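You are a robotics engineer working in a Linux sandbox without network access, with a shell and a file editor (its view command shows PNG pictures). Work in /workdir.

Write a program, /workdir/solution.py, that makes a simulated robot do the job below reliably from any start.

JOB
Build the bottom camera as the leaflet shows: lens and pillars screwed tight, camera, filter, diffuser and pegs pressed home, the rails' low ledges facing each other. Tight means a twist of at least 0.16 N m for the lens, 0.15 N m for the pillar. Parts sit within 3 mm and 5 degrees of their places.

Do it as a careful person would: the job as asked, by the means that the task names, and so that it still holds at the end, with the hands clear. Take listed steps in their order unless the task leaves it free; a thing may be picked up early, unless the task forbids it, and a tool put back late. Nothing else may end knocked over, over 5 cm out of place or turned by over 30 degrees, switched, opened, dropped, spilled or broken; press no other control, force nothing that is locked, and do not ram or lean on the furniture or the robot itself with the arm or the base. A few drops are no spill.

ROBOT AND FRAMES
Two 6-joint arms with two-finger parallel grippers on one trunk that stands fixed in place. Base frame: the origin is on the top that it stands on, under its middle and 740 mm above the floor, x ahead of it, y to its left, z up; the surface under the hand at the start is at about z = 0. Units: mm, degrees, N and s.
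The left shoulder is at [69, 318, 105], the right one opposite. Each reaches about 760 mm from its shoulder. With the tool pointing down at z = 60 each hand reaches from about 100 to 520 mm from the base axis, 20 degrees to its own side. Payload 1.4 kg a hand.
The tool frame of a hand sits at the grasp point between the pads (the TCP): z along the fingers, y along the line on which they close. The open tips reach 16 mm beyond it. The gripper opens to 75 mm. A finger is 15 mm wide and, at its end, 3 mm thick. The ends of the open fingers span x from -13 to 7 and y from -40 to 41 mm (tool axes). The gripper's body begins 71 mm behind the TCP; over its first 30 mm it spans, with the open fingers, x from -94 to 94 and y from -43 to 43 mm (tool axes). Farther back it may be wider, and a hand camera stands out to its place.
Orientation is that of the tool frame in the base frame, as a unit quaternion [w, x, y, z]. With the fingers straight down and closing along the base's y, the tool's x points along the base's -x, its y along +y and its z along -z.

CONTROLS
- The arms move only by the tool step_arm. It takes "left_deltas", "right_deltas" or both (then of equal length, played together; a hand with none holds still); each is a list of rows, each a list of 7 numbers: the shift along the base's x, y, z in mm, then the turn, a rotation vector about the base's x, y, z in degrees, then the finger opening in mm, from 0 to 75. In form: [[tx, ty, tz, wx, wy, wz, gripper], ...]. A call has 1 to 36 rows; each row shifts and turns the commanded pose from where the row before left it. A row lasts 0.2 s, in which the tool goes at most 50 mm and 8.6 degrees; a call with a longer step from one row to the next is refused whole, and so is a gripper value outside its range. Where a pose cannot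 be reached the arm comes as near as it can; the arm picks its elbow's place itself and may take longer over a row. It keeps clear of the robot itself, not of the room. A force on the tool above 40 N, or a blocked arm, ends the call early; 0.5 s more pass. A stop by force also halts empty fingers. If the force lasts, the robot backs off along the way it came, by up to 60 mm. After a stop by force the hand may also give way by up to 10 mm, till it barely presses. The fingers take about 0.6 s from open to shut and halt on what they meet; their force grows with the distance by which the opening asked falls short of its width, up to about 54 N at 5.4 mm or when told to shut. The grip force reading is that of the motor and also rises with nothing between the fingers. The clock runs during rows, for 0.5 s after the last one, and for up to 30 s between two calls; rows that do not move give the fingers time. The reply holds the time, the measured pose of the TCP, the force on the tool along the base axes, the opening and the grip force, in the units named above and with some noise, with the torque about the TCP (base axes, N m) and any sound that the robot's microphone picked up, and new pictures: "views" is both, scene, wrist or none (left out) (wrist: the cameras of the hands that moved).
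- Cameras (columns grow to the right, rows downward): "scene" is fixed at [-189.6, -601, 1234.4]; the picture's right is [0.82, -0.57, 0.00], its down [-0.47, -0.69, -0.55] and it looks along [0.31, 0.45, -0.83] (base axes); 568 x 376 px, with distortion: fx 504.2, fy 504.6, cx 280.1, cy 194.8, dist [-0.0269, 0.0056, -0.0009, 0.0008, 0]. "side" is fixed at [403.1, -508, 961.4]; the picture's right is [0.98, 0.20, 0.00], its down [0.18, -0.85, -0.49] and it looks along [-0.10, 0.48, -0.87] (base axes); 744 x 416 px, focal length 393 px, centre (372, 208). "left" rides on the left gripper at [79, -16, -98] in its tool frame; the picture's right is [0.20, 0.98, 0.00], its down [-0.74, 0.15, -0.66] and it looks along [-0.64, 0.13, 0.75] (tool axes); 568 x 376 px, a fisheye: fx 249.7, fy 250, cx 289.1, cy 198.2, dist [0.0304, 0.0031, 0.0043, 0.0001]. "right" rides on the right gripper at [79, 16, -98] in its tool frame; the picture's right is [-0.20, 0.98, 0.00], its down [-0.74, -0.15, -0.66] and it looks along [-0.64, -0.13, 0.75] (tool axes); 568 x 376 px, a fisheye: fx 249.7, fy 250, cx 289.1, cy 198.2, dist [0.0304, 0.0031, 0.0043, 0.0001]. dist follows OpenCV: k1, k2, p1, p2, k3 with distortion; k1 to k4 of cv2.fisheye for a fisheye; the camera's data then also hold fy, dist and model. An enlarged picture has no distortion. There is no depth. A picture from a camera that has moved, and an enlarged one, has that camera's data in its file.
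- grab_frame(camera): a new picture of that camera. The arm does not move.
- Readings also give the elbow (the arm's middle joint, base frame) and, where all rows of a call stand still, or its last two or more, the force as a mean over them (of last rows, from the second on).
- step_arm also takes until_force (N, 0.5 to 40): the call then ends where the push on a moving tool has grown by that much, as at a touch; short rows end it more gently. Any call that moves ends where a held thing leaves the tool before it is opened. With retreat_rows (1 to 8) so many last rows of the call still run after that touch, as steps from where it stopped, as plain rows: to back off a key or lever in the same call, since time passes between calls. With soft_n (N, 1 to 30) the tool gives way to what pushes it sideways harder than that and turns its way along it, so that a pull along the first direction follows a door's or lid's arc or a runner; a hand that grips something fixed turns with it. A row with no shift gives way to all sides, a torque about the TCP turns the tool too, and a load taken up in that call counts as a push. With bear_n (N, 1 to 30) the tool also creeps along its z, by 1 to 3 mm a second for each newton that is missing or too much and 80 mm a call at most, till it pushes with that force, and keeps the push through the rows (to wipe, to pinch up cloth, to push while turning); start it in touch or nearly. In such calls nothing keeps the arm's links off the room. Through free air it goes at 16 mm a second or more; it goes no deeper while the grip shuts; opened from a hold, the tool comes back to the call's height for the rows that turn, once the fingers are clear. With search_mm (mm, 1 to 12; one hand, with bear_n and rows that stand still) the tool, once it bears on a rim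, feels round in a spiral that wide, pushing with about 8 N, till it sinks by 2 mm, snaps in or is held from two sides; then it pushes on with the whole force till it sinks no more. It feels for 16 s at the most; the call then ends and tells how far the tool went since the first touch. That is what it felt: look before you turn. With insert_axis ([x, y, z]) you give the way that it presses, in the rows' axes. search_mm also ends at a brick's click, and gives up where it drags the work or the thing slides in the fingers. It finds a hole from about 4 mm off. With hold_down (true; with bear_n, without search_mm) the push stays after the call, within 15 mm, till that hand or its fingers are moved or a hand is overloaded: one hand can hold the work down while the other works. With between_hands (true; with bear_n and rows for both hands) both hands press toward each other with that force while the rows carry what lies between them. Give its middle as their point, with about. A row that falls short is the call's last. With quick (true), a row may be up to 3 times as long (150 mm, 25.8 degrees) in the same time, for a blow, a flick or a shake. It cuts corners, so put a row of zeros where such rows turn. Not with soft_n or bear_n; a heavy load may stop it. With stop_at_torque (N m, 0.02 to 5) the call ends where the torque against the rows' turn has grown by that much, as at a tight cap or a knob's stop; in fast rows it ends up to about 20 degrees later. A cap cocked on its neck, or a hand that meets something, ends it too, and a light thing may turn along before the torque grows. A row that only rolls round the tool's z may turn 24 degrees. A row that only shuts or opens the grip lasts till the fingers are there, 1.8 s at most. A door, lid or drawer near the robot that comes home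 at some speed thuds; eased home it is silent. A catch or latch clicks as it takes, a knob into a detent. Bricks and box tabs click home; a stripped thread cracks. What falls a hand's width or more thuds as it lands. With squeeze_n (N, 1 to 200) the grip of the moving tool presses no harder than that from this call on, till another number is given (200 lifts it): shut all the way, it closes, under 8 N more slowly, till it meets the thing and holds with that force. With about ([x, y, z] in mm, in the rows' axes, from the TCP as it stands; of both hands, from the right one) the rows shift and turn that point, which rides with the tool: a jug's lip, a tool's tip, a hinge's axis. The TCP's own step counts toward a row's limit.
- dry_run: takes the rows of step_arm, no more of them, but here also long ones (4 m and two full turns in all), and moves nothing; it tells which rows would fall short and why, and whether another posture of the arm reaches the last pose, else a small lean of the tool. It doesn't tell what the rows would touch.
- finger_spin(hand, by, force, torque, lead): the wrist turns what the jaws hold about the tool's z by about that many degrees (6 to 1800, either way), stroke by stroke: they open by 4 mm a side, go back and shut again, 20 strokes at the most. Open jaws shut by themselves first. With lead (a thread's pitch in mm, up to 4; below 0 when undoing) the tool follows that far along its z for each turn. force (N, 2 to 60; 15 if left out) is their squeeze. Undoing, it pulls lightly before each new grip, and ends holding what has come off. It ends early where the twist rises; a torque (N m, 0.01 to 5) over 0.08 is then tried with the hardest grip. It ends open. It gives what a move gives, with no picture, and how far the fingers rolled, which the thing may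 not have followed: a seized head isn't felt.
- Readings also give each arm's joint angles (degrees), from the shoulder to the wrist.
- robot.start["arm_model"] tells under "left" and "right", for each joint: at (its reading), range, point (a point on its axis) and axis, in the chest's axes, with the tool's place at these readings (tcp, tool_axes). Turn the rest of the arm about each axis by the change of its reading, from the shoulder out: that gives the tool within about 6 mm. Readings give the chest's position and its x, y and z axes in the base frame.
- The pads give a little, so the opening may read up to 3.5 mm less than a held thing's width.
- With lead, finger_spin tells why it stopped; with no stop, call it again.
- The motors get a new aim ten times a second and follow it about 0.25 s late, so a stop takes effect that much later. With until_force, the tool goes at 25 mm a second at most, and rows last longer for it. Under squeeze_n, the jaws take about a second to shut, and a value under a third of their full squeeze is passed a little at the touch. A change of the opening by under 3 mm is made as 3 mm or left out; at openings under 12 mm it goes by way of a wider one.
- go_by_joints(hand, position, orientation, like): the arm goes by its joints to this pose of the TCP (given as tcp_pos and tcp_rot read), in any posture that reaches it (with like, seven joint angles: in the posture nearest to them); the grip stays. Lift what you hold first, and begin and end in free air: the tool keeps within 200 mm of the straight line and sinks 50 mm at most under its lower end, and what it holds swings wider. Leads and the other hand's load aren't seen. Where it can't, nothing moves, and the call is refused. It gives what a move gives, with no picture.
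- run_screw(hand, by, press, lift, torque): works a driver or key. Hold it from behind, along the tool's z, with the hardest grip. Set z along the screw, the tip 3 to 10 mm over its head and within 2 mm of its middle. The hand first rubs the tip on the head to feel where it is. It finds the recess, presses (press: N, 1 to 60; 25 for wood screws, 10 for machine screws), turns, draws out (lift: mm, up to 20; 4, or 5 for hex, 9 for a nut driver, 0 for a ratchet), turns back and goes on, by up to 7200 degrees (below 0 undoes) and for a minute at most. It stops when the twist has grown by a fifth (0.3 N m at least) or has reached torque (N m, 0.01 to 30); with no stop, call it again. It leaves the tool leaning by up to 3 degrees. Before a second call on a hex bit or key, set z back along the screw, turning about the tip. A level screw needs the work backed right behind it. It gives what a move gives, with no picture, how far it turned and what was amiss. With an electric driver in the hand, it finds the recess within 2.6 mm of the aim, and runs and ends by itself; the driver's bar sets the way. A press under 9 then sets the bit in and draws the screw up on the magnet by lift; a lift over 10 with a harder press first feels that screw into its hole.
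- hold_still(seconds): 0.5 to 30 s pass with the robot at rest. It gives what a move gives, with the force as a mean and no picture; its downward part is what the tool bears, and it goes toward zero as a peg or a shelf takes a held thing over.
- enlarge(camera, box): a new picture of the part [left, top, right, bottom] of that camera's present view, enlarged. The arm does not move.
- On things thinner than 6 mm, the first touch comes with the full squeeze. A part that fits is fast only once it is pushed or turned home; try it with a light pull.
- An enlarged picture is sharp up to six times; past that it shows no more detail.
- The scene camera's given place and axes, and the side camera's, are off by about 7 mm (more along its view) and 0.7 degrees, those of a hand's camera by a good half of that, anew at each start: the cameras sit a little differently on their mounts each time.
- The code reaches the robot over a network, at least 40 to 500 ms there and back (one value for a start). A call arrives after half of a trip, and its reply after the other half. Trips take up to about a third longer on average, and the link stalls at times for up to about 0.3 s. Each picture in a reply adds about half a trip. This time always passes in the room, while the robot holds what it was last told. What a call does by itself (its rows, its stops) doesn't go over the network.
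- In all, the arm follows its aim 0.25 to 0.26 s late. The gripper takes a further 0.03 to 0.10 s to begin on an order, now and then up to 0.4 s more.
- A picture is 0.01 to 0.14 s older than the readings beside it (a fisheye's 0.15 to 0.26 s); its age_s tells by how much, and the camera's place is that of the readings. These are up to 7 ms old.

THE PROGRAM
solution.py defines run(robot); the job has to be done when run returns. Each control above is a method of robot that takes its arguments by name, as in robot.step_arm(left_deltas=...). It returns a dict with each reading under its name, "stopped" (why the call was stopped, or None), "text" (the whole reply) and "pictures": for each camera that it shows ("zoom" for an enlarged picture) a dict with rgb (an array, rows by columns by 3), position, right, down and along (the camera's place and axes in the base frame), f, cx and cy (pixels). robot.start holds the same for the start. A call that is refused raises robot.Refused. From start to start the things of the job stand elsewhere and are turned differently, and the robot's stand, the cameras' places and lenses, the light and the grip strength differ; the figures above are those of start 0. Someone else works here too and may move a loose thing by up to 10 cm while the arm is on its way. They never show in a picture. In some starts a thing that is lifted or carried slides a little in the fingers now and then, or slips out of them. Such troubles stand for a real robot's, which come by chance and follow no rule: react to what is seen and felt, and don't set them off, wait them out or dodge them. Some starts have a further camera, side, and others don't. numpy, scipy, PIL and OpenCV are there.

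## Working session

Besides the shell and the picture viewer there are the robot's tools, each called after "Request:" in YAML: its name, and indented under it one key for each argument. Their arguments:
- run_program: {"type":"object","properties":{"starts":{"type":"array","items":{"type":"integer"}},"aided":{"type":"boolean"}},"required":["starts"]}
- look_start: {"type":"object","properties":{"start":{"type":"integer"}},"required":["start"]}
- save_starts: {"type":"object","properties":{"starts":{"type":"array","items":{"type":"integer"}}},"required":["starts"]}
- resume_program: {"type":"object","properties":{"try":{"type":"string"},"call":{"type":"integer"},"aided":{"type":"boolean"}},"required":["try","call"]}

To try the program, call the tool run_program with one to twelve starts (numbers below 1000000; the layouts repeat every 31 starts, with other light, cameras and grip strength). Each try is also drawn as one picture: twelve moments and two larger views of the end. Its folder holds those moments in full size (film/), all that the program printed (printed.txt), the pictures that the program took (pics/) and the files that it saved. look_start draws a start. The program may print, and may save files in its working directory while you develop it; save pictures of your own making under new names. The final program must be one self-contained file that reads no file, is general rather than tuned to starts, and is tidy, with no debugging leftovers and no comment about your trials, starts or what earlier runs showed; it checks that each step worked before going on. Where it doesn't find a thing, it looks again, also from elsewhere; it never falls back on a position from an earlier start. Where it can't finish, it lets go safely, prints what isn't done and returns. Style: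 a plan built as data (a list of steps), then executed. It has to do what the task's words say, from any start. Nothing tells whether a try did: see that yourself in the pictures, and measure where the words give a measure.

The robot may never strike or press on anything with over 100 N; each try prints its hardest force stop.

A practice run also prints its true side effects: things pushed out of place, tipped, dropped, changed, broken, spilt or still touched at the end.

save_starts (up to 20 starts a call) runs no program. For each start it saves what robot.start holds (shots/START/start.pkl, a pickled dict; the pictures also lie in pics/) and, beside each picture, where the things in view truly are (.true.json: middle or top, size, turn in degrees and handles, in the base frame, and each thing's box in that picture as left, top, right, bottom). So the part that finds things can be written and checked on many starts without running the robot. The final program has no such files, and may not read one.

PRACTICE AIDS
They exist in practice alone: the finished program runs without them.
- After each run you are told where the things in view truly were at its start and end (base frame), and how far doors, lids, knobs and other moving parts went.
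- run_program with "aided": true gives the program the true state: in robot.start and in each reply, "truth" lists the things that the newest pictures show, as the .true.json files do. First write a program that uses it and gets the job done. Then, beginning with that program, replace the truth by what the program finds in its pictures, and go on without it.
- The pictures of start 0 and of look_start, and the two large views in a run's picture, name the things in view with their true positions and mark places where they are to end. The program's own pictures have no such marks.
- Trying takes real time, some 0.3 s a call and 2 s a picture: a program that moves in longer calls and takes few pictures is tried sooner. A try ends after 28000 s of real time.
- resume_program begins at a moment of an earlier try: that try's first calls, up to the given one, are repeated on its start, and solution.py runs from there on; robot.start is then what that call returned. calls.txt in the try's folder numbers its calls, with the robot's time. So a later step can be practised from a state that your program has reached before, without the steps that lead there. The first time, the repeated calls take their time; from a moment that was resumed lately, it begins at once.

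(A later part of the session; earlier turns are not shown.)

View /workdir/pics/m.png

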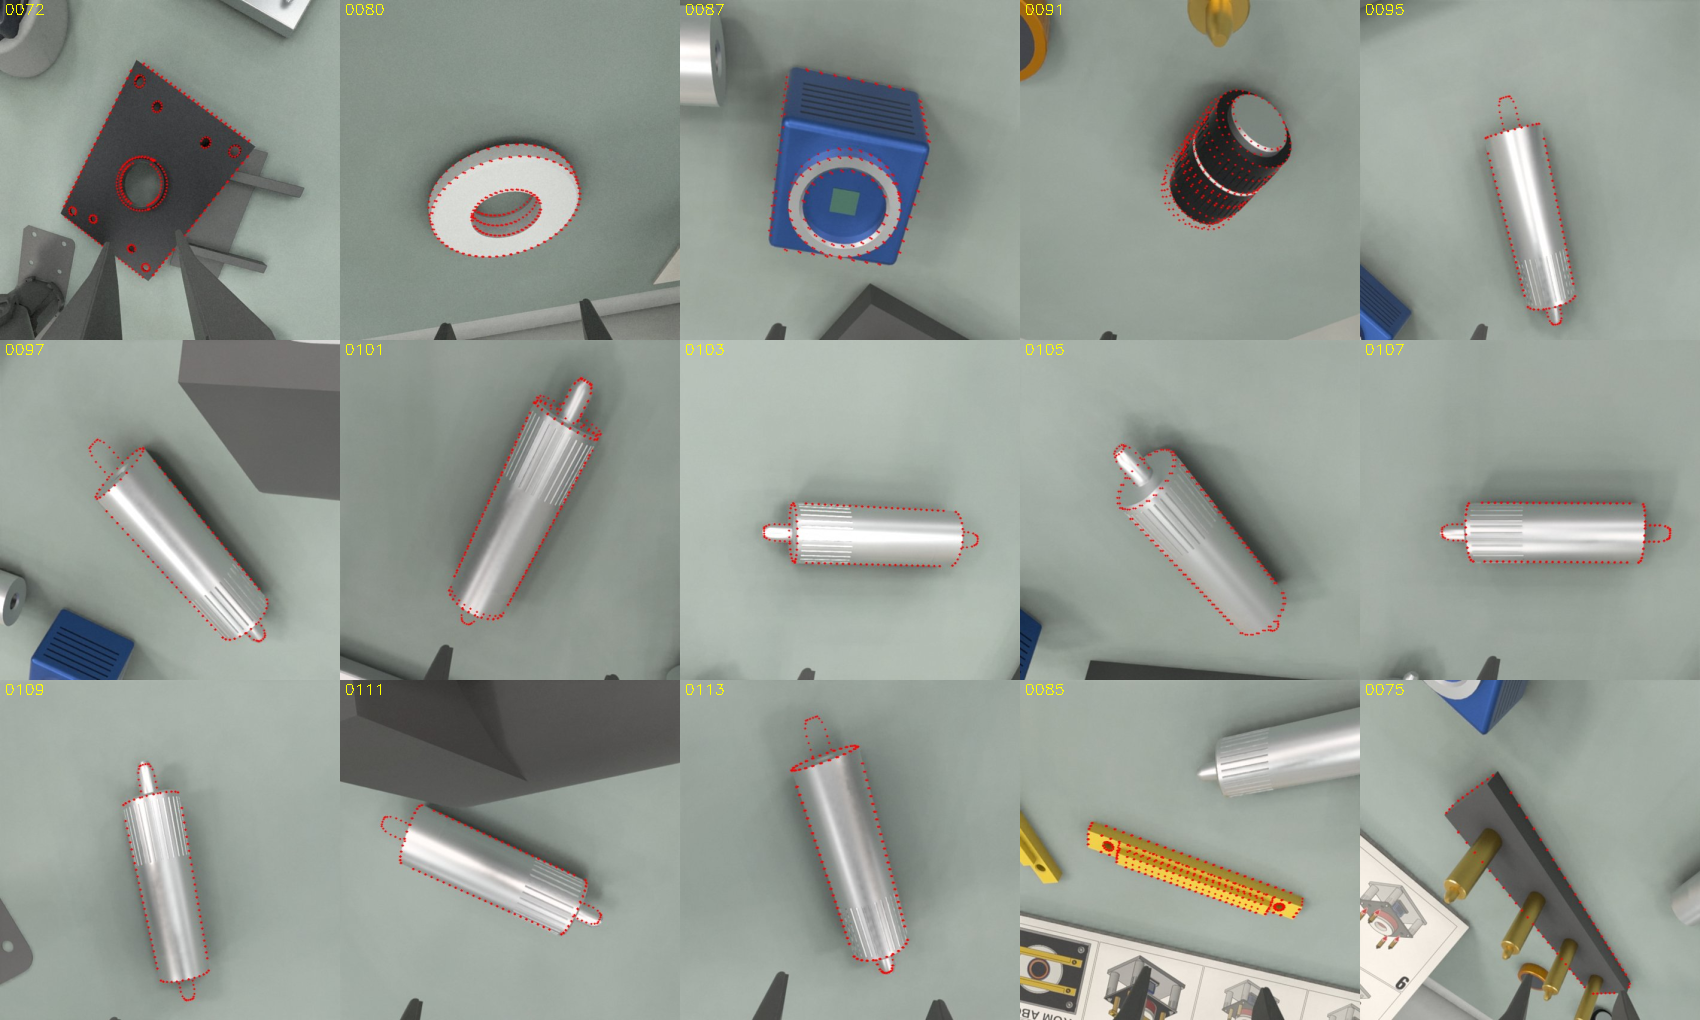

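```bash
cd /workdir; ls; ls dev dev/src; wc -l dev/src/*; cat dev/src/1_geo* dev/src/2_shape*
```

```text
__pycache__
dev
lay.py
mont.py
pics
runs
shots
solution.py
start0
dev:
L.sh
__pycache__
build.py
cal2.py
cal3.py
cal4.py
cal5.py
cal6.py
calan.py
dbg.py
e1.py
ex.py
exp25.py
exp28.py
fing.py
fing2.py
geo.py
kin.py
main.py
mv.py
plot.py
shp.py
src
sub.py
sv.py
sv2.py
sv3.py
t1.py
t2.py
t3.py
t4.py
vis.py

dev/src:
1_geo.py
2_shape.py
3_vision.py
4_arm.py
5_parts.py
6_world.py
70_route.py
75_find.py
8_hand.py
90_mount.py
   93 dev/src/1_geo.py
  322 dev/src/2_shape.py
  220 dev/src/3_vision.py
  244 dev/src/4_arm.py
  121 dev/src/5_parts.py
  261 dev/src/6_world.py
   87 dev/src/70_route.py
  231 dev/src/75_find.py
   88 dev/src/8_hand.py
  257 dev/src/90_mount.py
 1924 total
"""Builds the bottom camera with two arms, guided by the cameras on their hands.

One Kalman filter holds the errors of both arms and the pose of every part; it is fed by fitting
the edges of part models to pictures. A planner picks hand, grasp and path, and sets a part down
on the way where it has to be turned or passed to the other hand. PLAN lists the steps.
Units are mm, degrees, N and s; poses are 4x4 matrices in the robot's base frame.
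"""
import itertools
import re
from contextlib import contextmanager, suppress
from dataclasses import dataclass

import cv2
import numpy as np
from numpy.linalg import inv, norm
from scipy.spatial.transform import Rotation

EX, EY, EZ = np.eye(3)
CORNERS = [(1, 1), (1, -1), (-1, -1), (-1, 1)]
RANDOM = np.random.default_rng(0)


class Trouble(Exception):
    """An action did not have the effect that it should have had."""


# ---------------------------------------------------------------- rigid motions

def pose(shift=(0, 0, 0), turn=(0, 0, 0)):
    """Pose(s) from a shift and a rotation vector."""
    shift, turn = np.broadcast_arrays(np.asarray(shift, float), np.asarray(turn, float))
    T = np.zeros(shift.shape[:-1] + (4, 4))
    R = Rotation.from_rotvec(turn.reshape(-1, 3).copy(), degrees=True).as_matrix()
    T[..., :3, :3], T[..., :3, 3], T[..., 3, 3] = R.reshape(shift.shape + (3,)), shift, 1
    return T


def turned(axis, angle):
    return pose(turn=np.multiply.outer(angle, axis))


def raised(T, height):
    return pose(np.multiply.outer(height, EZ)) @ T


def motion(d):
    return pose(d[..., :3], d[..., 3:])


def twist(T):
    """The inverse of motion()."""
    return np.r_[T[:3, 3], Rotation.from_matrix(T[:3, :3]).as_rotvec(degrees=True)]


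def difference(A, B):
    """Shift and turn, in the outer axes, that lead from B to A."""
    return np.r_[A[:3, 3] - B[:3, 3], twist(A @ inv(B))[3:]]


def nudged(T, d):
    """The inverse of difference()."""
    return pose(T[:3, 3] + d[..., :3], d[..., 3:]) @ pose(-T[:3, 3]) @ T


def apply(T, points):
    if T.ndim == 2:
        return points @ T[:3, :3].T + T[:3, 3]
    return points @ T[:, :3, :3].transpose(0, 2, 1) + T[:, None, :3, 3]


def adjoint(T):
    """Maps a small motion of frame T to the same motion of the outer frame."""
    A = np.zeros((6, 6))
    A[:3, :3] = A[3:, 3:] = T[:3, :3]
    A[:3, 3:] = np.radians(np.cross(T[:3, 3], T[:3, :3].T).T)
    return A


def from_axes(origin, *axes):
    T = pose(origin)
    T[:3, :3] = Rotation.from_matrix(np.transpose(axes)).as_matrix()
    return T


def lean(T):
    """Angle between a pose's z axis and the outer z axis."""
    return np.degrees(np.arccos(np.clip(T[..., 2, 2], -1, 1)))


def unit(v):
    return v / (norm(v, axis=-1, keepdims=True) + 1e-12)


# ---------------------------------------------------------------- shapes

class Shape:
    """Solids, for clearance and for what hides what, and edges, for fitting to pictures.

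    An edge sample holds a point, its direction, the normals and widths of the two faces that
    meet there, its rounding, and whether it also shows when it is not part of the outline."""

    def __init__(self):
        self.solids, self.samples, self.cones = [], np.zeros((0, 16)), []

    def edge(self, points, along, a, b, rounding=0, widths=(99, 99), crease=True):
        columns = [np.broadcast_to(v, (len(points), len(np.atleast_2d(v)[0])))
                   for v in (points, along, a, b, (rounding, *widths, crease))]
        self.samples = np.vstack([self.samples, np.hstack(columns)])

    def line(self, start, end, a, b, spacing=5, **options):
        span = np.subtract(end, start)
        count = int(np.clip(norm(span) / spacing, 3, 24))
        points = start + np.outer((np.arange(count) + 0.5) / count * 0.92 + 0.04, span)
        self.edge(points, unit(span), a, b, **options)

    def rim(self, centre, radius, a, b, rounding=0, **options):
        """A circular edge; the normals a and b are given as (outward, upward)."""
        count = int(np.clip(2 * radius, 12, 56))
        out = turned(EZ, (np.arange(count) + 0.5) * 360 / count)[:, :3, 0]
        a, b = out * a[0] + EZ * a[1], out * b[0] + EZ * b[1]
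        points = centre + radius * out - rounding * (a + b)
        self.edge(points, np.cross(EZ, out), a, b, rounding, **options)

    def solid(self, low, high, is_round=False, bore=0):
        centre, half = np.add(high, low) / 2, np.subtract(high, low) / 2
        self.solids.append((centre, half, is_round, bore))
        return self

    def box(self, low, high, rounding=0, crease=True):
        self.solid(np.add(low, 0.3 * rounding), np.subtract(high, 0.3 * rounding))
        centre, half, axes = np.add(high, low) / 2, np.subtract(high, low) / 2, np.eye(3)
        for i, (a, b) in itertools.product(range(3), CORNERS):
            j, k = (i + 1) % 3, (i + 2) % 3
            middle = centre + (a * axes[j] + b * axes[k]) * (half - rounding)
            reach = axes[i] * (half - rounding)
            self.line(middle - reach, middle + reach, a * axes[j], b * axes[k], rounding=rounding,
                      widths=(2 * half[k], 2 * half[j]), crease=crease)

    def cylinder(self, radius, z0, z1, at=(0, 0), top_radius=None, bore=0, ends=(-1, 1), **options):
        """A cylinder, cone or tube along z; ends tells which of its rims can be seen."""
        radii = {-1: radius, 1: top_radius or radius}
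        rounding = options.get("rounding", 0)
        half = min(radii.values()) - 0.3 * rounding
        self.solid((*np.subtract(at, half), z0), (*np.add(at, half), z1 - 0.3 * rounding), True, bore)
        for end in ends:
            centre, widths = (*at, z1 if end > 0 else z0), (z1 - z0, radii[end] - bore)
            self.rim(centre, radii[end], (1, 0), (0, end), widths=widths, **options)
            if bore:
                self.rim(centre, bore, (-1, 0), (0, end), widths=widths)
        self.cones.append((at, radius, radii[1], z0 + rounding, z1 - rounding))

    def bounds(self):
        """Centre and radius of a ball that holds the shape."""
        ends = np.array([c + s * half for c, half, _, _ in self.solids for s in (-1, 1)])
        return (ends.max(0) + ends.min(0)) / 2, norm(np.ptp(ends, axis=0)) / 2

    def corners(self):
        signs = np.array(list(itertools.product((-1, 1), repeat=3)))
        return np.vstack([centre + signs * half for centre, half, _, _ in self.solids])

    def edges(self, eye, focal):
        """Points and directions of the edges that show from eye."""
        points, along, a, b = (self.samples[:, i:i + 3] for i in (0, 3, 6, 9))
        rounding, width_a, width_b, crease = self.samples[:, 12:].T
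        sight, distance = unit(eye - points), norm(eye - points, axis=1)
        face_a, face_b = (a * sight).sum(1), (b * sight).sum(1)
        outline = face_a * face_b < 0
        across = unit(np.cross(sight, along))
        across *= np.sign((across * (a + b)).sum(1))[:, None]
        points = points + rounding[:, None] * np.where(outline[:, None], across, unit(a + b))
        distinct = np.minimum(face_a * width_a, face_b * width_b) * focal / distance > 3
        shown = outline | (distinct & (crease > 0))
        points, along = [points[shown]], [along[shown]]
        for at, r0, r1, z0, z1 in self.cones:
            offset, slope = eye[:2] - at, (r1 - r0) / (z1 - z0)
            cosine = (r0 + (eye[2] - z0) * slope) / norm(offset)
            count = int(np.clip((z1 - z0) / 2.5, 2, 24))
            rise = (z1 - z0) * ((np.arange(count) + 0.5) / count * 0.9 + 0.05)
            for side in (-1, 1) if abs(cosine) < 1 else ():
                angle = np.arctan2(offset[1], offset[0]) + side * np.arccos(cosine)
                out = np.array([np.cos(angle), np.sin(angle), 0])
                points.append((*at, z0) + r0 * out + np.outer(rise, EZ + slope * out))
                along.append(np.tile(EZ + slope * out, (count, 1)))
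        points, along = np.vstack(points), np.vstack(along)
        shown = ~self.hides(eye, points)
        return points[shown], along[shown]

    def hides(self, eye, points, margin=-0.15):
        """Which points lie behind the shape, grown by margin, as seen from eye."""
        rays = points - eye + 1e-9
        hidden = np.zeros(len(points), bool)
        for centre, half, is_round, bore in self.solids:
            start = eye - centre
            low, high = (-half - margin - start) / rays, (half + margin - start) / rays
            enter = np.minimum(low, high).max(1).clip(0)
            leave = np.maximum(low, high).min(1).clip(None, 1)
            if is_round:
                square = (rays[:, :2] ** 2).sum(1)
                nearest = -rays[:, :2] @ start[:2] / square
                miss = start[:2] @ start[:2] / square - nearest ** 2
                outer, inner = (np.sqrt((r * r / square - miss).clip(0))
                                for r in (half[0] + margin, max(bore - margin, 0)))
                enter, leave = np.maximum(enter, nearest - outer), np.minimum(leave, nearest + outer)
                leave[(enter > nearest - inner) & (leave < nearest + inner)] = -1
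            hidden |= enter < leave
        return hidden

    def centroid(self):
        return np.average([solid[0] for solid in self.solids], 0, [solid[1].prod() for solid in self.solids])

    def scatter(self):
        """Random points within the shape."""
        points = []
        for centre, half, is_round, bore in self.solids:
            inner = RANDOM.uniform(-1, 1, (int(half.prod() / 8) + 1, 3)) * np.maximum(half - 1.5, 0.1)
            radius = norm(inner[:, :2], axis=1)
            points.append(centre + (inner[(radius < half[0] - 1.5) & (radius > bore)] if is_round else inner))
        return RANDOM.permutation(np.vstack(points))[:1000]

    def balls(self):
        """Rows of centre and radius that roughly fill the shape."""
        rows = []
        for centre, half, is_round, _ in self.solids:
            radius = min(half.min(), 13)
            steps = [np.linspace(radius - h, h - radius, int((h - radius) / 6 + 1.9)) for h in half]
            grid = np.array(list(itertools.product(*steps)))
            if is_round:
                grid = grid[norm(grid[:, :2], axis=1) <= half[0] - radius + 3]
            rows.append(np.c_[centre + grid, np.full(len(grid), radius)])
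        return np.vstack(rows)


class Fingers(Shape):
    """The gripper at one opening, in the tool frame."""

    # A finger's cross-sections: z, least x, greatest x, thickness.
    SECTIONS = np.array([(-71, -92, 14, 25), (-54, -88, 11, 25), (-40, -55, 10, 18),
                         (-15, -29, 8, 8), (0, -18, 7, 5), (14, -5, 7, 3)], float)
    OUTER = np.array([(6.24, 3.0, 13.3), (6.41, 7.56, -13.13), (6.51, 23.65, -51.94)])
    INNER = np.array([(6.8, -0.08, 13.95), (-4.61, -0.04, 14.29), (-17.49, 0, 0.35)])
    # Balls round the gripper's body and the wrist.
    BODY = np.array([(x, y, -84, 17) for x in (-80, -54, -28, -2) for y in (-30, 0, 30)]
                    + [(-44, 0, z, 38) for z in (-115, -140, -166)] + [(25, 0, -125, 15)], float)

    def __init__(self, opening):
        super().__init__()
        self.opening = opening
        self.solid((-20, -opening / 2 - 20, -50), (10, opening / 2 + 20, 14))

    def edges(self, eye, focal):
        points, along = [], []
        for side in (-1, 1):
            inner_shows = side * eye[1] < self.opening / 2 - 3
            for corners in (self.OUTER, self.INNER)[:1 + inner_shows]:
                corners = (corners + EY * self.opening / 2) * (1, side, 1)
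                for start, end in zip(corners, corners[1:]):
                    points.append(start + np.outer(np.linspace(0.08, 0.85, 14), end - start))
                    along.append(np.tile(unit(end - start), (14, 1)))
        return np.vstack(points), np.vstack(along)

    def hides(self, eye, points, margin=0.7):
        z = np.arange(-70, 14.1, 3)
        least, greatest, thickness = (np.interp(z, *self.SECTIONS[:, [0, i]].T) for i in (1, 2, 3))
        rays = points - eye
        share = (z - eye[2]) / np.maximum(rays[:, 2:], 1e-3)
        x, y = eye[0] + share * rays[:, :1], eye[1] + share * rays[:, 1:2]
        depth = np.abs(y) - self.opening / 2
        finger = (x > least - margin) & (x < greatest + margin) \
            & (depth > -margin) & (depth < thickness + margin)
        body = (z < -58) & (x < 10) & (np.abs(y) < 75)
        return ((finger | body) & (share < 1)).any(1)

    def balls(self):
        rows = []
        for z in (14, 7, 0, -8, -17, -28, -40, -54, -68):
            least, greatest, thickness = (np.interp(z, *self.SECTIONS[:, [0, i]].T) for i in (1, 2, 3))
            radius = thickness / 2
            for x in np.linspace(least + radius, greatest - radius, 3 if z > -10 else 4):
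                rows.append((x, radius, z, radius))
        rows = np.array(rows + [(x, y, -56, 4) for x in (-93, 11) for y in (4, 26)]) + (0, self.opening / 2, 0, 0)
        return np.vstack([rows, rows * (1, -1, 1, 1)])


def base_shape():
    shape = Shape()
    shape.box((-88, -70, 0), (88, 70, 14), rounding=1.4, crease=False)
    for a, b in CORNERS:
        shape.cylinder(4, 14, 25.7, (72.2 * a, 54.2 * b), ends=(1,))
    inner, outer, top = 22.65, 28.25, 23.2
    for side in turned(EZ, [0, 90, 180, 270]):
        out, across = side[:3, 0], side[:3, 1]
        ends = apply(side, np.array([(inner, -outer, 14), (outer, outer, top)]))
        shape.solid(ends.min(0), ends.max(0))
        for reach, normal in ((outer, out), (inner, -out)):
            for z, widths in ((14, (99, 99)), (top, (9, 5.6))):
                middle = out * reach + z * EZ
                shape.line(middle - across * reach, middle + across * reach, normal, EZ, widths=widths)
    return shape


def camera_shape():
    shape = Shape()
    shape.box((-22, -22, 0), (22, 22, 40), rounding=2, crease=False)
    shape.cylinder(17, 40, 45, bore=12.9, ends=(1,))
    shape.rim((0, 0, 40), 17, (1, 0), (0, 1))
    return shape


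def lens_shape():
    shape = Shape()
    shape.cylinder(12, 0, 4, ends=(-1,))
    shape.cylinder(17, 4, 40)
    shape.cylinder(14.8, 40, 48, ends=(1,))
    for z in (20.8, 22.1):
        shape.rim((0, 0, z), 17, (1, 0), (1, 0))
    shape.rim((0, 0, 48), 12, (0, 1), (0, 1))
    return shape


def filter_shape():
    shape = Shape()
    shape.cylinder(19, 0, 12, rounding=1, crease=False)
    shape.rim((0, 0, 12), 15, (0, 1), (0, 1))
    return shape


def pillar_shape():
    shape = Shape()
    shape.cylinder(13, 0, 80, rounding=0.7)
    shape.cylinder(3.6, 80, 90, ends=())
    shape.cylinder(3.6, 90, 93, top_radius=2.2, ends=(1,))
    return shape


def plate_shape():
    shape = Shape()
    shape.box((-84, -66, 0), (84, 66, 6))
    shape.cylinder(25, 6, 16, bore=21.3, ends=(1,))
    shape.rim((0, 0, 6), 25, (1, 0), (0, 1))
    for a, b in CORNERS:
        shape.rim((72 * a, 54 * b, 6), 4.6, (-1, 0), (0, 1))
        shape.rim((64 * a, 28 * b, 6), 4.4, (-1, 0), (0, 1))
    return shape


def light_shape():
    shape = Shape()
    shape.cylinder(46, 0, 28, bore=26.2)
    return shape


def diffuser_shape():
    shape = Shape()
    shape.cylinder(25.5, 0, 8, bore=21.5, ends=(-1,))
    shape.cylinder(46, 8, 16, bore=21.5)
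    return shape


def peg_shape():
    shape = Shape()
    shape.cylinder(3.6, 0, 8, ends=())
    shape.cylinder(7, 8, 58, rounding=0.6, crease=False)
    shape.cylinder(3, 58, 63.6, ends=())
    shape.cylinder(3, 63.6, 67, top_radius=1.6, ends=(1,), crease=False)
    return shape


def rail_shape():
    shape = Shape()
    shape.box((-78, -7, 0), (78, 7, 10))
    shape.box((-56, -2.5, 10), (56, 7, 16))
    for x in (-64, 64):
        shape.rim((x, 0, 10), 3.4, (-1, 0), (0, 1))
    return shape


def holder_shape():
    shape = Shape()
    shape.box((-101, -22.3, 0), (101, 22.3, 13.5), crease=False)
    return shape


class Obstacles:
    """The table and a set of posed shapes, asked for their distance from balls."""

    FAR = 30.0

    def __init__(self, posed_shapes, bench):
        self.solids, self.bench, boxes = [], bench, []
        for T, shape in posed_shapes:
            for centre, half, is_round, bore in shape.solids:
                frame = T @ pose(centre)
                self.solids.append((inv(frame).astype(np.float32), half, is_round, bore))
                boxes.append(frame[:3, 3] + np.outer((-1, 1), np.abs(frame[:3, :3]) @ half))
        self.low, self.high = np.array(boxes).transpose(1, 0, 2)

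    def gaps(self, points, radii, floor=0):
        """For each row of balls, the least gap between them and anything."""
        gaps = np.minimum(self.FAR, (points[..., 2] - radii - floor).min(1))
        points, reach = points.astype(np.float32), radii.max() + self.FAR
        low, high = points.min(1)[:, None] - reach, points.max(1)[:, None] + reach
        near = ((self.low < high) & (self.high > low)).all(2)
        for i in np.flatnonzero(near.any(0)):
            to_local, half, is_round, bore = self.solids[i]
            x, y, z = np.abs(apply(to_local, points[near[:, i]])).transpose(2, 0, 1)
            if is_round:
                radius = np.hypot(x, y)
                side = np.maximum(radius - half[0], bore - radius)
            else:
                side = np.maximum(x - half[0], y - half[1])
            gap = (np.maximum(side, z - half[2]) - radii).min(1)
            gaps[near[:, i]] = np.minimum(gaps[near[:, i]], gap)
        return gaps
```

```bash
cd /workdir; cat dev/src/3_vision*
```

```text
# ---------------------------------------------------------------- estimation

class Unknown:
    """Six numbers of the filter's state: a pose within a parent, or six joint offsets."""

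    def __init__(self, state, value, sigma, parent=None):
        self.state, self.value, self.parent = state, value, parent
        self.index = slice(len(state.covariance), len(state.covariance) + 6)
        state.unknowns.append(self)
        state.covariance = np.pad(state.covariance, (0, 6))
        self.loosen(sigma)

    def spread(self, sigma):
        """The covariance that goes with six standard deviations."""
        return np.diag(np.square(sigma))

    def loosen(self, sigma, keep=1):
        """Keeps a share of the present uncertainty and adds to it."""
        covariance = self.state.covariance
        covariance[self.index] *= keep
        covariance[:, self.index] *= keep
        covariance[self.index, self.index] += self.spread(sigma)

    def reset(self, value, sigma, parent=None):
        self.value, self.parent = value, parent
        self.loosen(sigma, 0)

    def nudge(self, d):
        self.value = self.value + d if self.value.ndim == 1 else nudged(self.value, d)

    @property
    def pose(self):
        return self.parent.pose @ self.value if self.parent else self.value

    def jacobian(self):
        """How the state moves this frame, as a motion of the base frame."""
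        outer = self.parent.pose if self.parent else np.eye(4)
        J = self.parent.jacobian() if self.parent else np.zeros((6, len(self.state.covariance)))
        J[:, self.index] += adjoint(outer @ pose(self.value[:3, 3]))
        return J


class State:
    """An error-state Kalman filter."""

    def __init__(self):
        self.unknowns, self.covariance = [], np.zeros((0, 0))

    @contextmanager
    def undone(self):
        """Whatever is added or learnt within this block is forgotten after it."""
        unknowns, covariance = [(each, each.value) for each in self.unknowns], self.covariance.copy()
        yield
        self.unknowns, self.covariance = [each for each, _ in unknowns], covariance
        for each, value in unknowns:
            each.value = value

    def relative(self, camera, part):
        """A part's pose in a camera, with Jacobian and covariance in the part's own axes."""
        J = adjoint(inv(part.pose)) @ (part.jacobian() - camera.jacobian())
        return inv(camera.pose) @ part.pose, J, J @ self.covariance @ J.T

    def update(self, J, information, pull, noise):
        """Takes in the likelihood exp(pull.d - d.information.d / 2), blurred by noise, of d = J x."""
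        blur = inv(np.eye(6) + information @ noise)
        information, pull, cross = blur @ information, blur @ pull, self.covariance @ J.T
        gain = cross @ inv(np.eye(6) + information @ J @ cross)
        self.covariance -= gain @ information @ cross.T
        self.covariance = (self.covariance + self.covariance.T) / 2
        change = gain @ pull
        for unknown in self.unknowns:
            unknown.nudge(change[unknown.index])


@dataclass
class Fit:
    """A shape's pose in a camera, as its edges in one picture tell it."""
    pose: np.ndarray
    quality: float      # share of the shape's edge points that lie on an edge in the picture
    share: float        # share of its edge points that are in view
    information: np.ndarray
    pull: np.ndarray
    surprise: float     # squared distance from the expected pose, in standard deviations


def contrast(gradient):
    grey = gradient.mean(-1, keepdims=True)
    return np.sqrt(grey[..., 0] ** 2 + 3 * ((gradient - grey) ** 2).sum(-1))


class View:
    """One picture of a hand's camera, whole (fisheye) or enlarged (pinhole)."""

    def __init__(self, picture):
        self.rgb, self.maps = picture["rgb"], {}
        self.size = np.array(self.rgb.shape[1::-1])
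        self.focal = np.array([picture["f"], picture.get("fy", picture["f"])])
        self.centre = np.array([picture["cx"], picture["cy"]])
        self.fisheye = picture["dist"] if picture.get("model") == "fisheye" else None
        self.read_pose = from_axes(*(picture[key] for key in ("position", "right", "down", "along")))
        self.image = cv2.GaussianBlur(np.sqrt(self.rgb.astype(np.float32) * 160 + 400), (0, 0), 0.8)

    def pixels(self, points):
        if self.fisheye is None:
            return points[..., :2] / np.maximum(points[..., 2:], 1e-3) * self.focal + self.centre
        angle = np.arctan2(norm(points[..., :2], axis=-1), points[..., 2])
        bent = angle * np.polyval([*self.fisheye[::-1], 1], angle ** 2)
        return unit(points[..., :2]) * bent[..., None] * self.focal + self.centre

    def rays(self, uv):
        """The inverse of pixels()."""
        flat, angles = (uv - self.centre) / self.focal, np.linspace(0, 1.5, 60)
        if self.fisheye is None:
            return unit(np.c_[flat, np.ones(len(flat))])
        angle = np.interp(norm(flat, axis=-1), angles * np.polyval([*self.fisheye[::-1], 1], angles ** 2), angles)
        return np.concatenate([unit(flat) * np.sin(angle)[..., None], np.cos(angle)[..., None]], -1)

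    def shows(self, points, border=4):
        uv = self.pixels(points)
        return (unit(points)[..., 2] > 0.45) & ((uv > border) & (uv < self.size - 1 - border)).all(-1)

    def project_edges(self, T, points, along):
        """Pixels and pixel normals of edge points."""
        uv = self.pixels(apply(T, points))
        tangent = unit(self.pixels(apply(T, points + 0.1 * along)) - uv)
        return uv, tangent[..., ::-1] * (1, -1)

    def edge_jacobian(self, T, points, uv, normals):
        moved = self.pixels(apply(T @ motion(0.01 * np.eye(6)), points))
        return ((moved - uv) * normals).sum(-1).T / 0.01

    def edges_across(self, uv, normals, reach):
        """Offsets and strengths of the three clearest picture edges along each normal."""
        steps = np.arange(-reach - 2, reach + 3)
        lines = uv[:, None] + steps[:, None] * normals[:, None]
        sideways = normals[:, None, ::-1] * (1, -1)
        profile = sum(cv2.remap(self.image, (lines + k * sideways).astype(np.float32), None,
                                cv2.INTER_LINEAR, borderMode=cv2.BORDER_REPLICATE) for k in (-2, 0, 2))
        slope = contrast((profile[:, 2:] - profile[:, :-2]) / 6)
        before, here, after = slope[:, :-2], slope[:, 1:-1], slope[:, 2:]
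        strength = np.where((here >= before) & (here > after) & (here > 1.2), here, 0)
        offset = steps[2:-2] + (before - after) / np.minimum(before - 2 * here + after, -1e-6) / 2
        best = np.argsort(-strength, axis=1)[:, :3]
        return (np.take_along_axis(np.where(strength > 0, offset, 1e3), best, 1),
                np.take_along_axis(strength, best, 1))

    def edge_maps(self, scale):
        """Blurred maps of the edges of eight directions, in a picture scaled down."""
        if scale in self.maps:
            return self.maps[scale]
        image = cv2.resize(self.image, None, fx=scale, fy=scale, interpolation=cv2.INTER_AREA)
        dx, dy = cv2.Sobel(image, -1, 1, 0) / 8, cv2.Sobel(image, -1, 0, 1) / 8
        slopes = [contrast(dx * np.cos(a) + dy * np.sin(a)) for a in np.arange(8) * np.pi / 8]
        maps = np.array([np.clip((slopes[k] - slopes[k - 4] - 1) / 6, 0, 1) for k in range(8)], np.float32)
        maps = np.array([cv2.GaussianBlur(m, (0, 0), 1.2) for m in maps])
        maps[:, [0, -1]] = maps[:, :, [0, -1]] = 0
        self.maps[scale] = maps
        return maps

    def search(self, T, covariance, points, along, spread):
        """A few poses near T that put the edge points on picture edges; a random search."""
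        scale = 2 ** min(0, round(2 * np.log2(max(5 / spread, 0.7 * norm(T[:3, 3]) / self.focal[0]))) / 2)
        maps, root = self.edge_maps(scale), np.linalg.cholesky(covariance)
        pick = RANDOM.permutation(len(points))[:70]
        best = np.zeros((1, 6))
        for count, width in ((1200, 1.2), (700, 0.4), (400, 0.15)):
            tried = best[RANDOM.integers(len(best), size=count)] + width * RANDOM.normal(size=(count, 6))
            tried[:len(best)] = best
            uv, normals = self.project_edges(T @ motion(tried @ root.T), points[pick], along[pick])
            direction = np.round(np.arctan2(normals[..., 1], normals[..., 0]) * 8 / np.pi).astype(int) % 8
            u, v = ((uv + 0.5) * scale).astype(int).clip(0, np.array(maps.shape[:0:-1]) - 1).transpose(2, 0, 1)
            score = maps[direction, v, u].mean(1) - 0.001 * (tried ** 2).sum(1)
            best = tried[np.argsort(-score)[:20]]
        return list(T @ motion(best[[0, 2, 8]] @ root.T)), 2.5 / scale

    def fit(self, shape, expected, covariance, hidden):
        """Fits a shape near an expected pose; hidden() masks points that other things cover."""
        def visible(T):
            points, along = shape.edges(inv(T)[:3, 3], self.focal[0])
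            shown = self.shows(apply(T, points))
            shown[shown] = ~hidden(apply(T, points[shown]))
            return points[shown], along[shown], shown.mean()

        def refine(T, reach):
            for reach in np.ceil([reach + tolerance, reach / 2 + tolerance, 2 + tolerance]).astype(int):
                points, along, share = visible(T)
                if len(points) < 12:
                    return None
                uv, normals = self.project_edges(T, points, along)
                offsets, strengths = self.edges_across(uv, normals, reach)
                J, so_far = self.edge_jacobian(T, points, uv, normals), twist(inv(expected) @ T)
                d, rows = np.zeros(6), np.arange(len(points))
                for width in np.geomspace(reach, max(reach / 4, tolerance), 5):
                    misses = (offsets - (J @ d)[:, None]) / width
                    weights = np.minimum(strengths / 6, 1) / (1 + misses ** 2) ** 2
                    chosen = weights.argmax(1)
                    weight, offset = weights[rows, chosen] / width ** 2, offsets[rows, chosen]
                    information, pull = J.T @ (J * weight[:, None]), J.T @ (weight * offset)
                    d = np.linalg.solve(information + prior, pull - prior @ so_far)
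                T = T @ motion(d)
            on_edge = np.abs(offsets - (J @ d)[:, None]) < tolerance
            quality = (on_edge * np.minimum(strengths / 3, 1)).max(1).mean()
            return Fit(T, quality, share, information, pull + information @ so_far,
                       (so_far + d) @ prior @ (so_far + d))

        points, along, _ = visible(expected)
        if len(points) < 12:
            return None
        covariance = covariance + 0.01 * np.eye(6)
        prior = inv(covariance)
        tolerance = 0.6 + 0.12 * self.focal[0] / norm(expected[:3, 3])
        J = self.edge_jacobian(expected, points, *self.project_edges(expected, points, along))
        spread = np.sqrt(((J @ covariance) * J).sum(1).mean())
        fits = [refine(expected, min(2.5 * spread, 10))]
        if spread > 2.5:
            starts, reach = self.search(expected, covariance, points, along, spread)
            fits += [refine(T, reach) for T in starts]
        return max(filter(None, fits), key=lambda fit: fit.quality - 0.002 * fit.surprise, default=None)
```

```bash
cd /workdir; cat dev/src/4_arm*
```

```text
# ---------------------------------------------------------------- arms

class Linkage:
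    """Closed-form kinematics of one arm as its motors read it.

    Its six angles are: heading, upper arm's elevation, elbow, wrist pitch, wrist side tilt, roll."""

    def __init__(self, model, chest):
        joints = [i for i, axis in enumerate(model["axis"]) if any(axis)]
        points = np.array(model["point"])[joints] + chest
        axes = unit(np.array(model["axis"])[joints])
        tool = from_axes(np.add(model["tcp"], chest), *model["tool_axes"])
        reach = np.linalg.lstsq(np.c_[axes[4], -axes[5]], points[5] - points[4], rcond=None)[0][0]
        wrist = points[4] + reach * axes[4]
        self.foot, self.wrist = points[0] * (1, 1, 0), apply(inv(tool), wrist)
        self.shoulder = np.array([norm((points[1] - points[0])[:2]), points[1, 2]])
        self.lengths = norm(np.diff([*points[1:4], wrist], axis=0), axis=1)
        jogged = pose(points) @ pose(turn=axes) @ pose(-points) @ tool
        signs = np.sign(np.diag(self.angles(jogged) - self.angles(tool)))
        travel = np.array(model["range"])[joints].T - np.array(model["at"])[joints]
        self.low, self.high = np.sort(self.angles(tool) + signs * travel, axis=0)

    def angles(self, T):
        """Inverse kinematics; NaN beyond the arm's length."""
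        upper, fore, last = self.lengths
        R = T[..., :3, :3]
        x, y, z = np.moveaxis(T[..., :3, 3] + R @ self.wrist - self.foot, -1, 0)
        heading = np.arctan2(y, x)
        cos, sin = np.cos(heading)[..., None], np.sin(heading)[..., None]
        out, across = cos * R[..., 0, :] + sin * R[..., 1, :], cos * R[..., 1, :] - sin * R[..., 0, :]
        pitch = np.arctan2(out[..., 2], -R[..., 2, 2])
        ahead = np.hypot(x, y) - last * np.sin(pitch) - self.shoulder[0]
        above = z + last * np.cos(pitch) - self.shoulder[1]
        span, slope = np.hypot(ahead, above), np.arctan2(above, ahead)
        with np.errstate(invalid="ignore"):
            a = slope + np.arccos((upper ** 2 + span ** 2 - fore ** 2) / (2 * upper * span))
            b = slope - np.arccos((fore ** 2 + span ** 2 - upper ** 2) / (2 * fore * span))
        side, roll = np.arcsin(across[..., 2].clip(-1, 1)), np.arctan2(across[..., 0], across[..., 1])
        return np.degrees(np.stack([heading, a, b - a, pitch - b, side, roll], -1))

    def joints(self, angles):
        """Places of shoulder, elbow, wrist pitch joint and wrist."""
        heading = np.radians(angles[..., :1])
        slopes = np.radians(np.cumsum(angles[..., 1:4], -1) - (0, 0, 90))
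        ahead, above = (start + np.cumsum(np.insert(self.lengths * f(slopes), 0, 0, -1), -1)
                        for start, f in zip(self.shoulder, (np.cos, np.sin)))
        return self.foot + np.stack([ahead * np.cos(heading), ahead * np.sin(heading), above], -1)

    def tool(self, angles):
        """Forward kinematics."""
        T = turned(EZ, angles[..., 0]) @ turned(EY, -angles[..., 1:4].sum(-1)) \
            @ turned(EX, angles[..., 4]) @ turned(EY, 180) @ turned(EZ, angles[..., 5])
        T[..., :3, 3] = self.joints(angles)[..., 3, :] - T[..., :3, :3] @ self.wrist
        return T

    def within(self, angles):
        return angles.clip(self.low + 1.5, self.high - 1.5)

    def slack(self, angles):
        """Degrees left to the nearest joint limit, or to a stretched elbow."""
        room = np.minimum(angles - self.low, self.high - angles).min(-1)
        return np.nan_to_num(np.minimum(room, -angles[..., 2] - 20), nan=-99)


class Arm:
    """One arm with its hand and camera. Poses are true ones; angles are those of the motors."""

    DEAD_BAND = np.array([0.4, 0.8, 0.8, 0.7, 0.6, 0.6])     # what friction holds a joint back by
    STIFFNESS = np.array([80, 80, 80, 10, 10, 10])           # N m a radian
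    LOCAL_ERROR = np.array([0.8, 0.8, 0.8, 0.25, 0.25, 0.25])
    FULL_SQUEEZE = 200

    def __init__(self, robot, side, state):
        self.robot, self.side, self.state = robot, side, state
        self.linkage = Linkage(robot.start["arm_model"][side], robot.start["chest position"])
        self.reply, self.held, self.grasp, self.grip, self.heard = robot.start, None, None, 75.0, []
        self.aim = self.read_pose()
        self.angles = self.linkage.angles(self.aim)
        self.lead, self.sag = np.zeros((2, 6))
        self.lens = View(robot.start["pictures"][side])
        self.read_camera = inv(self.aim) @ self.lens.read_pose
        self.mount = Unknown(state, pose(self.linkage.foot), (12, 9, 6, 1, 1, 1.5))
        self.offsets = Unknown(state, np.zeros(6), (0.1, 1.5, 1.5, 4, 3, 3))
        self.local = Unknown(state, np.eye(4), self.LOCAL_ERROR)
        self.camera_place = Unknown(state, self.read_camera, (8, 5, 8, 0.5, 0.5, 0.5), self)

    # The model

    def reading(self, name):
        return np.array(self.reply[f"{self.side}_{name}"])

    def read_pose(self):
        w, x, y, z = self.reading("tcp_rot")
        return pose(self.reading("tcp_pos"), Rotation.from_quat([x, y, z, w]).as_rotvec(degrees=True))

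    def placing(self):
        return self.mount.value @ pose(-self.linkage.foot)

    def tool(self, angles):
        return self.placing() @ self.linkage.tool(angles + self.offsets.value) @ self.local.value

    def solve(self, T):
        return self.linkage.angles(inv(self.placing()) @ T @ inv(self.local.value)) - self.offsets.value

    @property
    def pose(self):
        return self.tool(self.angles)

    def jacobian(self):
        J, T = self.mount.jacobian(), self.pose
        jogs = inv(T) @ self.tool(self.angles + 0.01 * np.eye(6))
        J[:, self.offsets.index] = adjoint(T) @ np.array([twist(jog) for jog in jogs]).T / 0.01
        J[:, self.local.index] = adjoint(T)
        return J

    def moved_to(self, read_pose):
        """Takes a new reading; what the model misses locally fades with the way gone."""
        angles = self.linkage.angles(read_pose)
        way = norm(angles - self.angles)
        keep = np.exp(-way / 40 - 0.06 * min(way, 1))
        self.local.value = motion(keep * twist(self.local.value))
        self.local.loosen(self.LOCAL_ERROR * np.sqrt(1 - keep ** 2), keep)
        self.angles = angles

    def limbs(self, angles):
        """Centres and radii of balls along the links."""
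        joints = self.linkage.joints(angles + self.offsets.value)
        blend = np.array([np.interp(np.r_[0.6:2:0.2, 2, 2.5], range(4), row) for row in np.eye(4)]).T
        return apply(self.placing(), blend @ joints), np.full(len(blend), 42.0)

    def gaps(self, angles, obstacles, opening, load=None):
        """Least gaps of the fingers (with the balls of a load), and of the rest of the arm."""
        T, fingers = self.tool(angles), Fingers(opening).balls()
        camera = apply(self.camera_place.value, np.array([(-8, 0, -11), (8, 0, -11)]))
        body = np.vstack([Fingers.BODY, np.c_[camera, (18, 18)]])
        near = obstacles.gaps(apply(T, fingers[:, :3]), fingers[:, 3], floor=-1)
        if load is not None:
            near = np.minimum(near, obstacles.gaps(apply(T, load[:, :3]), load[:, 3]))
        places = apply(T, body[:, :3])
        far = obstacles.gaps(places, body[:, 3], floor=np.where(obstacles.bench.is_bare(places), 0, 14))
        return near, np.minimum(far, obstacles.gaps(*self.limbs(angles)))

    # Motion

    def call(self, control, **arguments):
        self.reply = getattr(self.robot, control)(**arguments)
        for line in self.reply["text"].splitlines():
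            self.heard += re.findall(r"snap|pop|crack|thud", line) if line.startswith("heard") else []
        self.moved_to(self.read_pose())
        return self.reply

    def send(self, aims, **options):
        """Plays one row for each aim. Tells whether the call was cut short."""
        for first in range(0, len(aims), 36):
            rows = []
            for aim in aims[first:first + 36]:
                rows.append([*map(float, difference(aim, self.aim)), float(self.grip)])
                self.aim = aim
            if self.call("step_arm", **{f"{self.side}_deltas": rows}, **options)["stopped"]:
                self.aim = self.read_pose()
                return True
        return False

    def give(self, angles, force):
        """How far the joints give under a downward force on what the hand holds."""
        point = apply(self.held.value, self.held.shape.bounds()[0]) if self.held else 14 * EZ
        heights = apply(self.tool(angles + 0.01 * np.eye(7, 6)), point[None])[:, 0, 2]
        return -force * (heights[:6] - heights[6]) / 0.01 * np.degrees(1) ** 2 / 1000 / self.STIFFNESS

    def follow(self, way, speed=30, rest=2, push=0, gently=False):
        """Takes the joints through postures, by at most speed mm a row, pushing down with a force.

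        The aim leads each joint by what friction, the load and the push take of it; gently, the
        lead of a joint that turns round changes by and by."""
        aims, start = [], self.linkage.angles(self.aim)
        push -= self.held.kind.weight if self.held else 0
        for before, posture in zip([self.angles, *way], way):
            step = posture - before
            self.lead = np.where(np.abs(step) > 0.12, np.sign(step) * self.DEAD_BAND, self.lead)
            if gently:
                self.lead = np.clip(step / 0.25, -1, 1) * self.DEAD_BAND
            end = self.linkage.within(posture + self.lead + self.sag + self.give(posture, push))
            fine = self.linkage.tool(np.linspace(start, end, 9))
            steps = np.array([difference(b, a) for a, b in zip(fine, fine[1:])])
            rows = 8 * max(norm(steps[:, :3], axis=1).max() / speed, norm(steps[:, 3:], axis=1).max() / 8)
            rows = int(max(rows, np.abs(end - start).max() / 10)) + 1
            aims += list(self.linkage.tool(np.linspace(start, end, rows + 1)[1:]))
            start = end
        if self.send(aims + aims[-1:] * rest):
            raise Trouble("the arm was stopped: " + self.reply["stopped"])

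    def glide(self, T, speed=12, **options):
        """Moves the tool along a straight line."""
        d = difference(T, self.pose)
        count = int(max(norm(d[:3]) / 12, norm(d[3:]) / 6)) + 1
        way = self.solve(nudged(self.pose, np.outer(np.arange(1, count + 1) / count, d)))
        if self.linkage.slack(way).min() < -2:
            raise Trouble("a straight move is out of reach")
        self.follow(way, speed, **options)

    def come_down(self, target, point, rise, learning):
        """Comes down on a pose, and learns by how much the joints miss it.

        Friction makes small moves jump, so all joints first back off, rocking round a point."""
        goal, pivot = self.solve(target), pose(point)
        rocks = np.c_[np.tile(rise * EZ, (8, 1)), list(itertools.product((-3, 3), repeat=3))]
        backs = self.solve(nudged(target @ pivot, rocks) @ inv(pivot))
        rising = np.nan_to_num(self.solve(raised(target, rise)) - goal)
        play = np.nan_to_num(np.abs(backs - goal) / self.DEAD_BAND).min(1)
        against = ((backs - goal) * rising * (np.abs(rising) > 0.1) < 0).sum(1)
        out = backs[np.argmax(play - against + self.linkage.slack(backs).clip(None, 2))]
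        if min(self.linkage.slack(goal), self.linkage.slack(out)) < -1:
            raise Trouble("the place is out of reach")
        self.follow([out, out, (out + goal) / 2, goal], 6)
        self.sag += (goal - self.angles) * learning
        if np.abs(self.sag).max() > 2:
            self.renew_aim()

    def renew_aim(self):
        """Sets the robot's aim to where the hand is; for free air, when the aim is in doubt."""
        self.aim = self.linkage.tool(self.linkage.within(self.angles))
        self.lead, self.sag = np.zeros((2, 6))
        x, y, z, w = map(float, Rotation.from_matrix(self.aim[:3, :3]).as_quat())
        self.call("go_by_joints", hand=self.side, position=self.aim[:3, 3].tolist(), orientation=[w, x, y, z])

    def set_grip(self, opening, squeeze=FULL_SQUEEZE):
        self.grip = min(opening, 75)
        self.send([self.aim] * 3, squeeze_n=squeeze)
        return float(self.reading("grip_width"))

    def picture(self, points=None):
        """The camera's whole view, or an enlarged part of it round the given points."""
        if points is None:
            view = View(self.robot.grab_frame(camera=self.side)["pictures"][self.side])
        else:
            uv = self.lens.pixels(apply(inv(self.camera_place.pose), points))
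            half = np.clip(np.ptp(uv, axis=0).max() / 2 + 12, 60, 180)
            middle = np.clip((uv.min(0) + uv.max(0)) / 2, half, self.lens.size - half)
            box = [*map(float, middle - half), *map(float, middle + half)]
            view = View(self.robot.enlarge(camera=self.side, box=box)["pictures"]["zoom"])
        self.moved_to(view.read_pose @ inv(self.read_camera))
        return view
```

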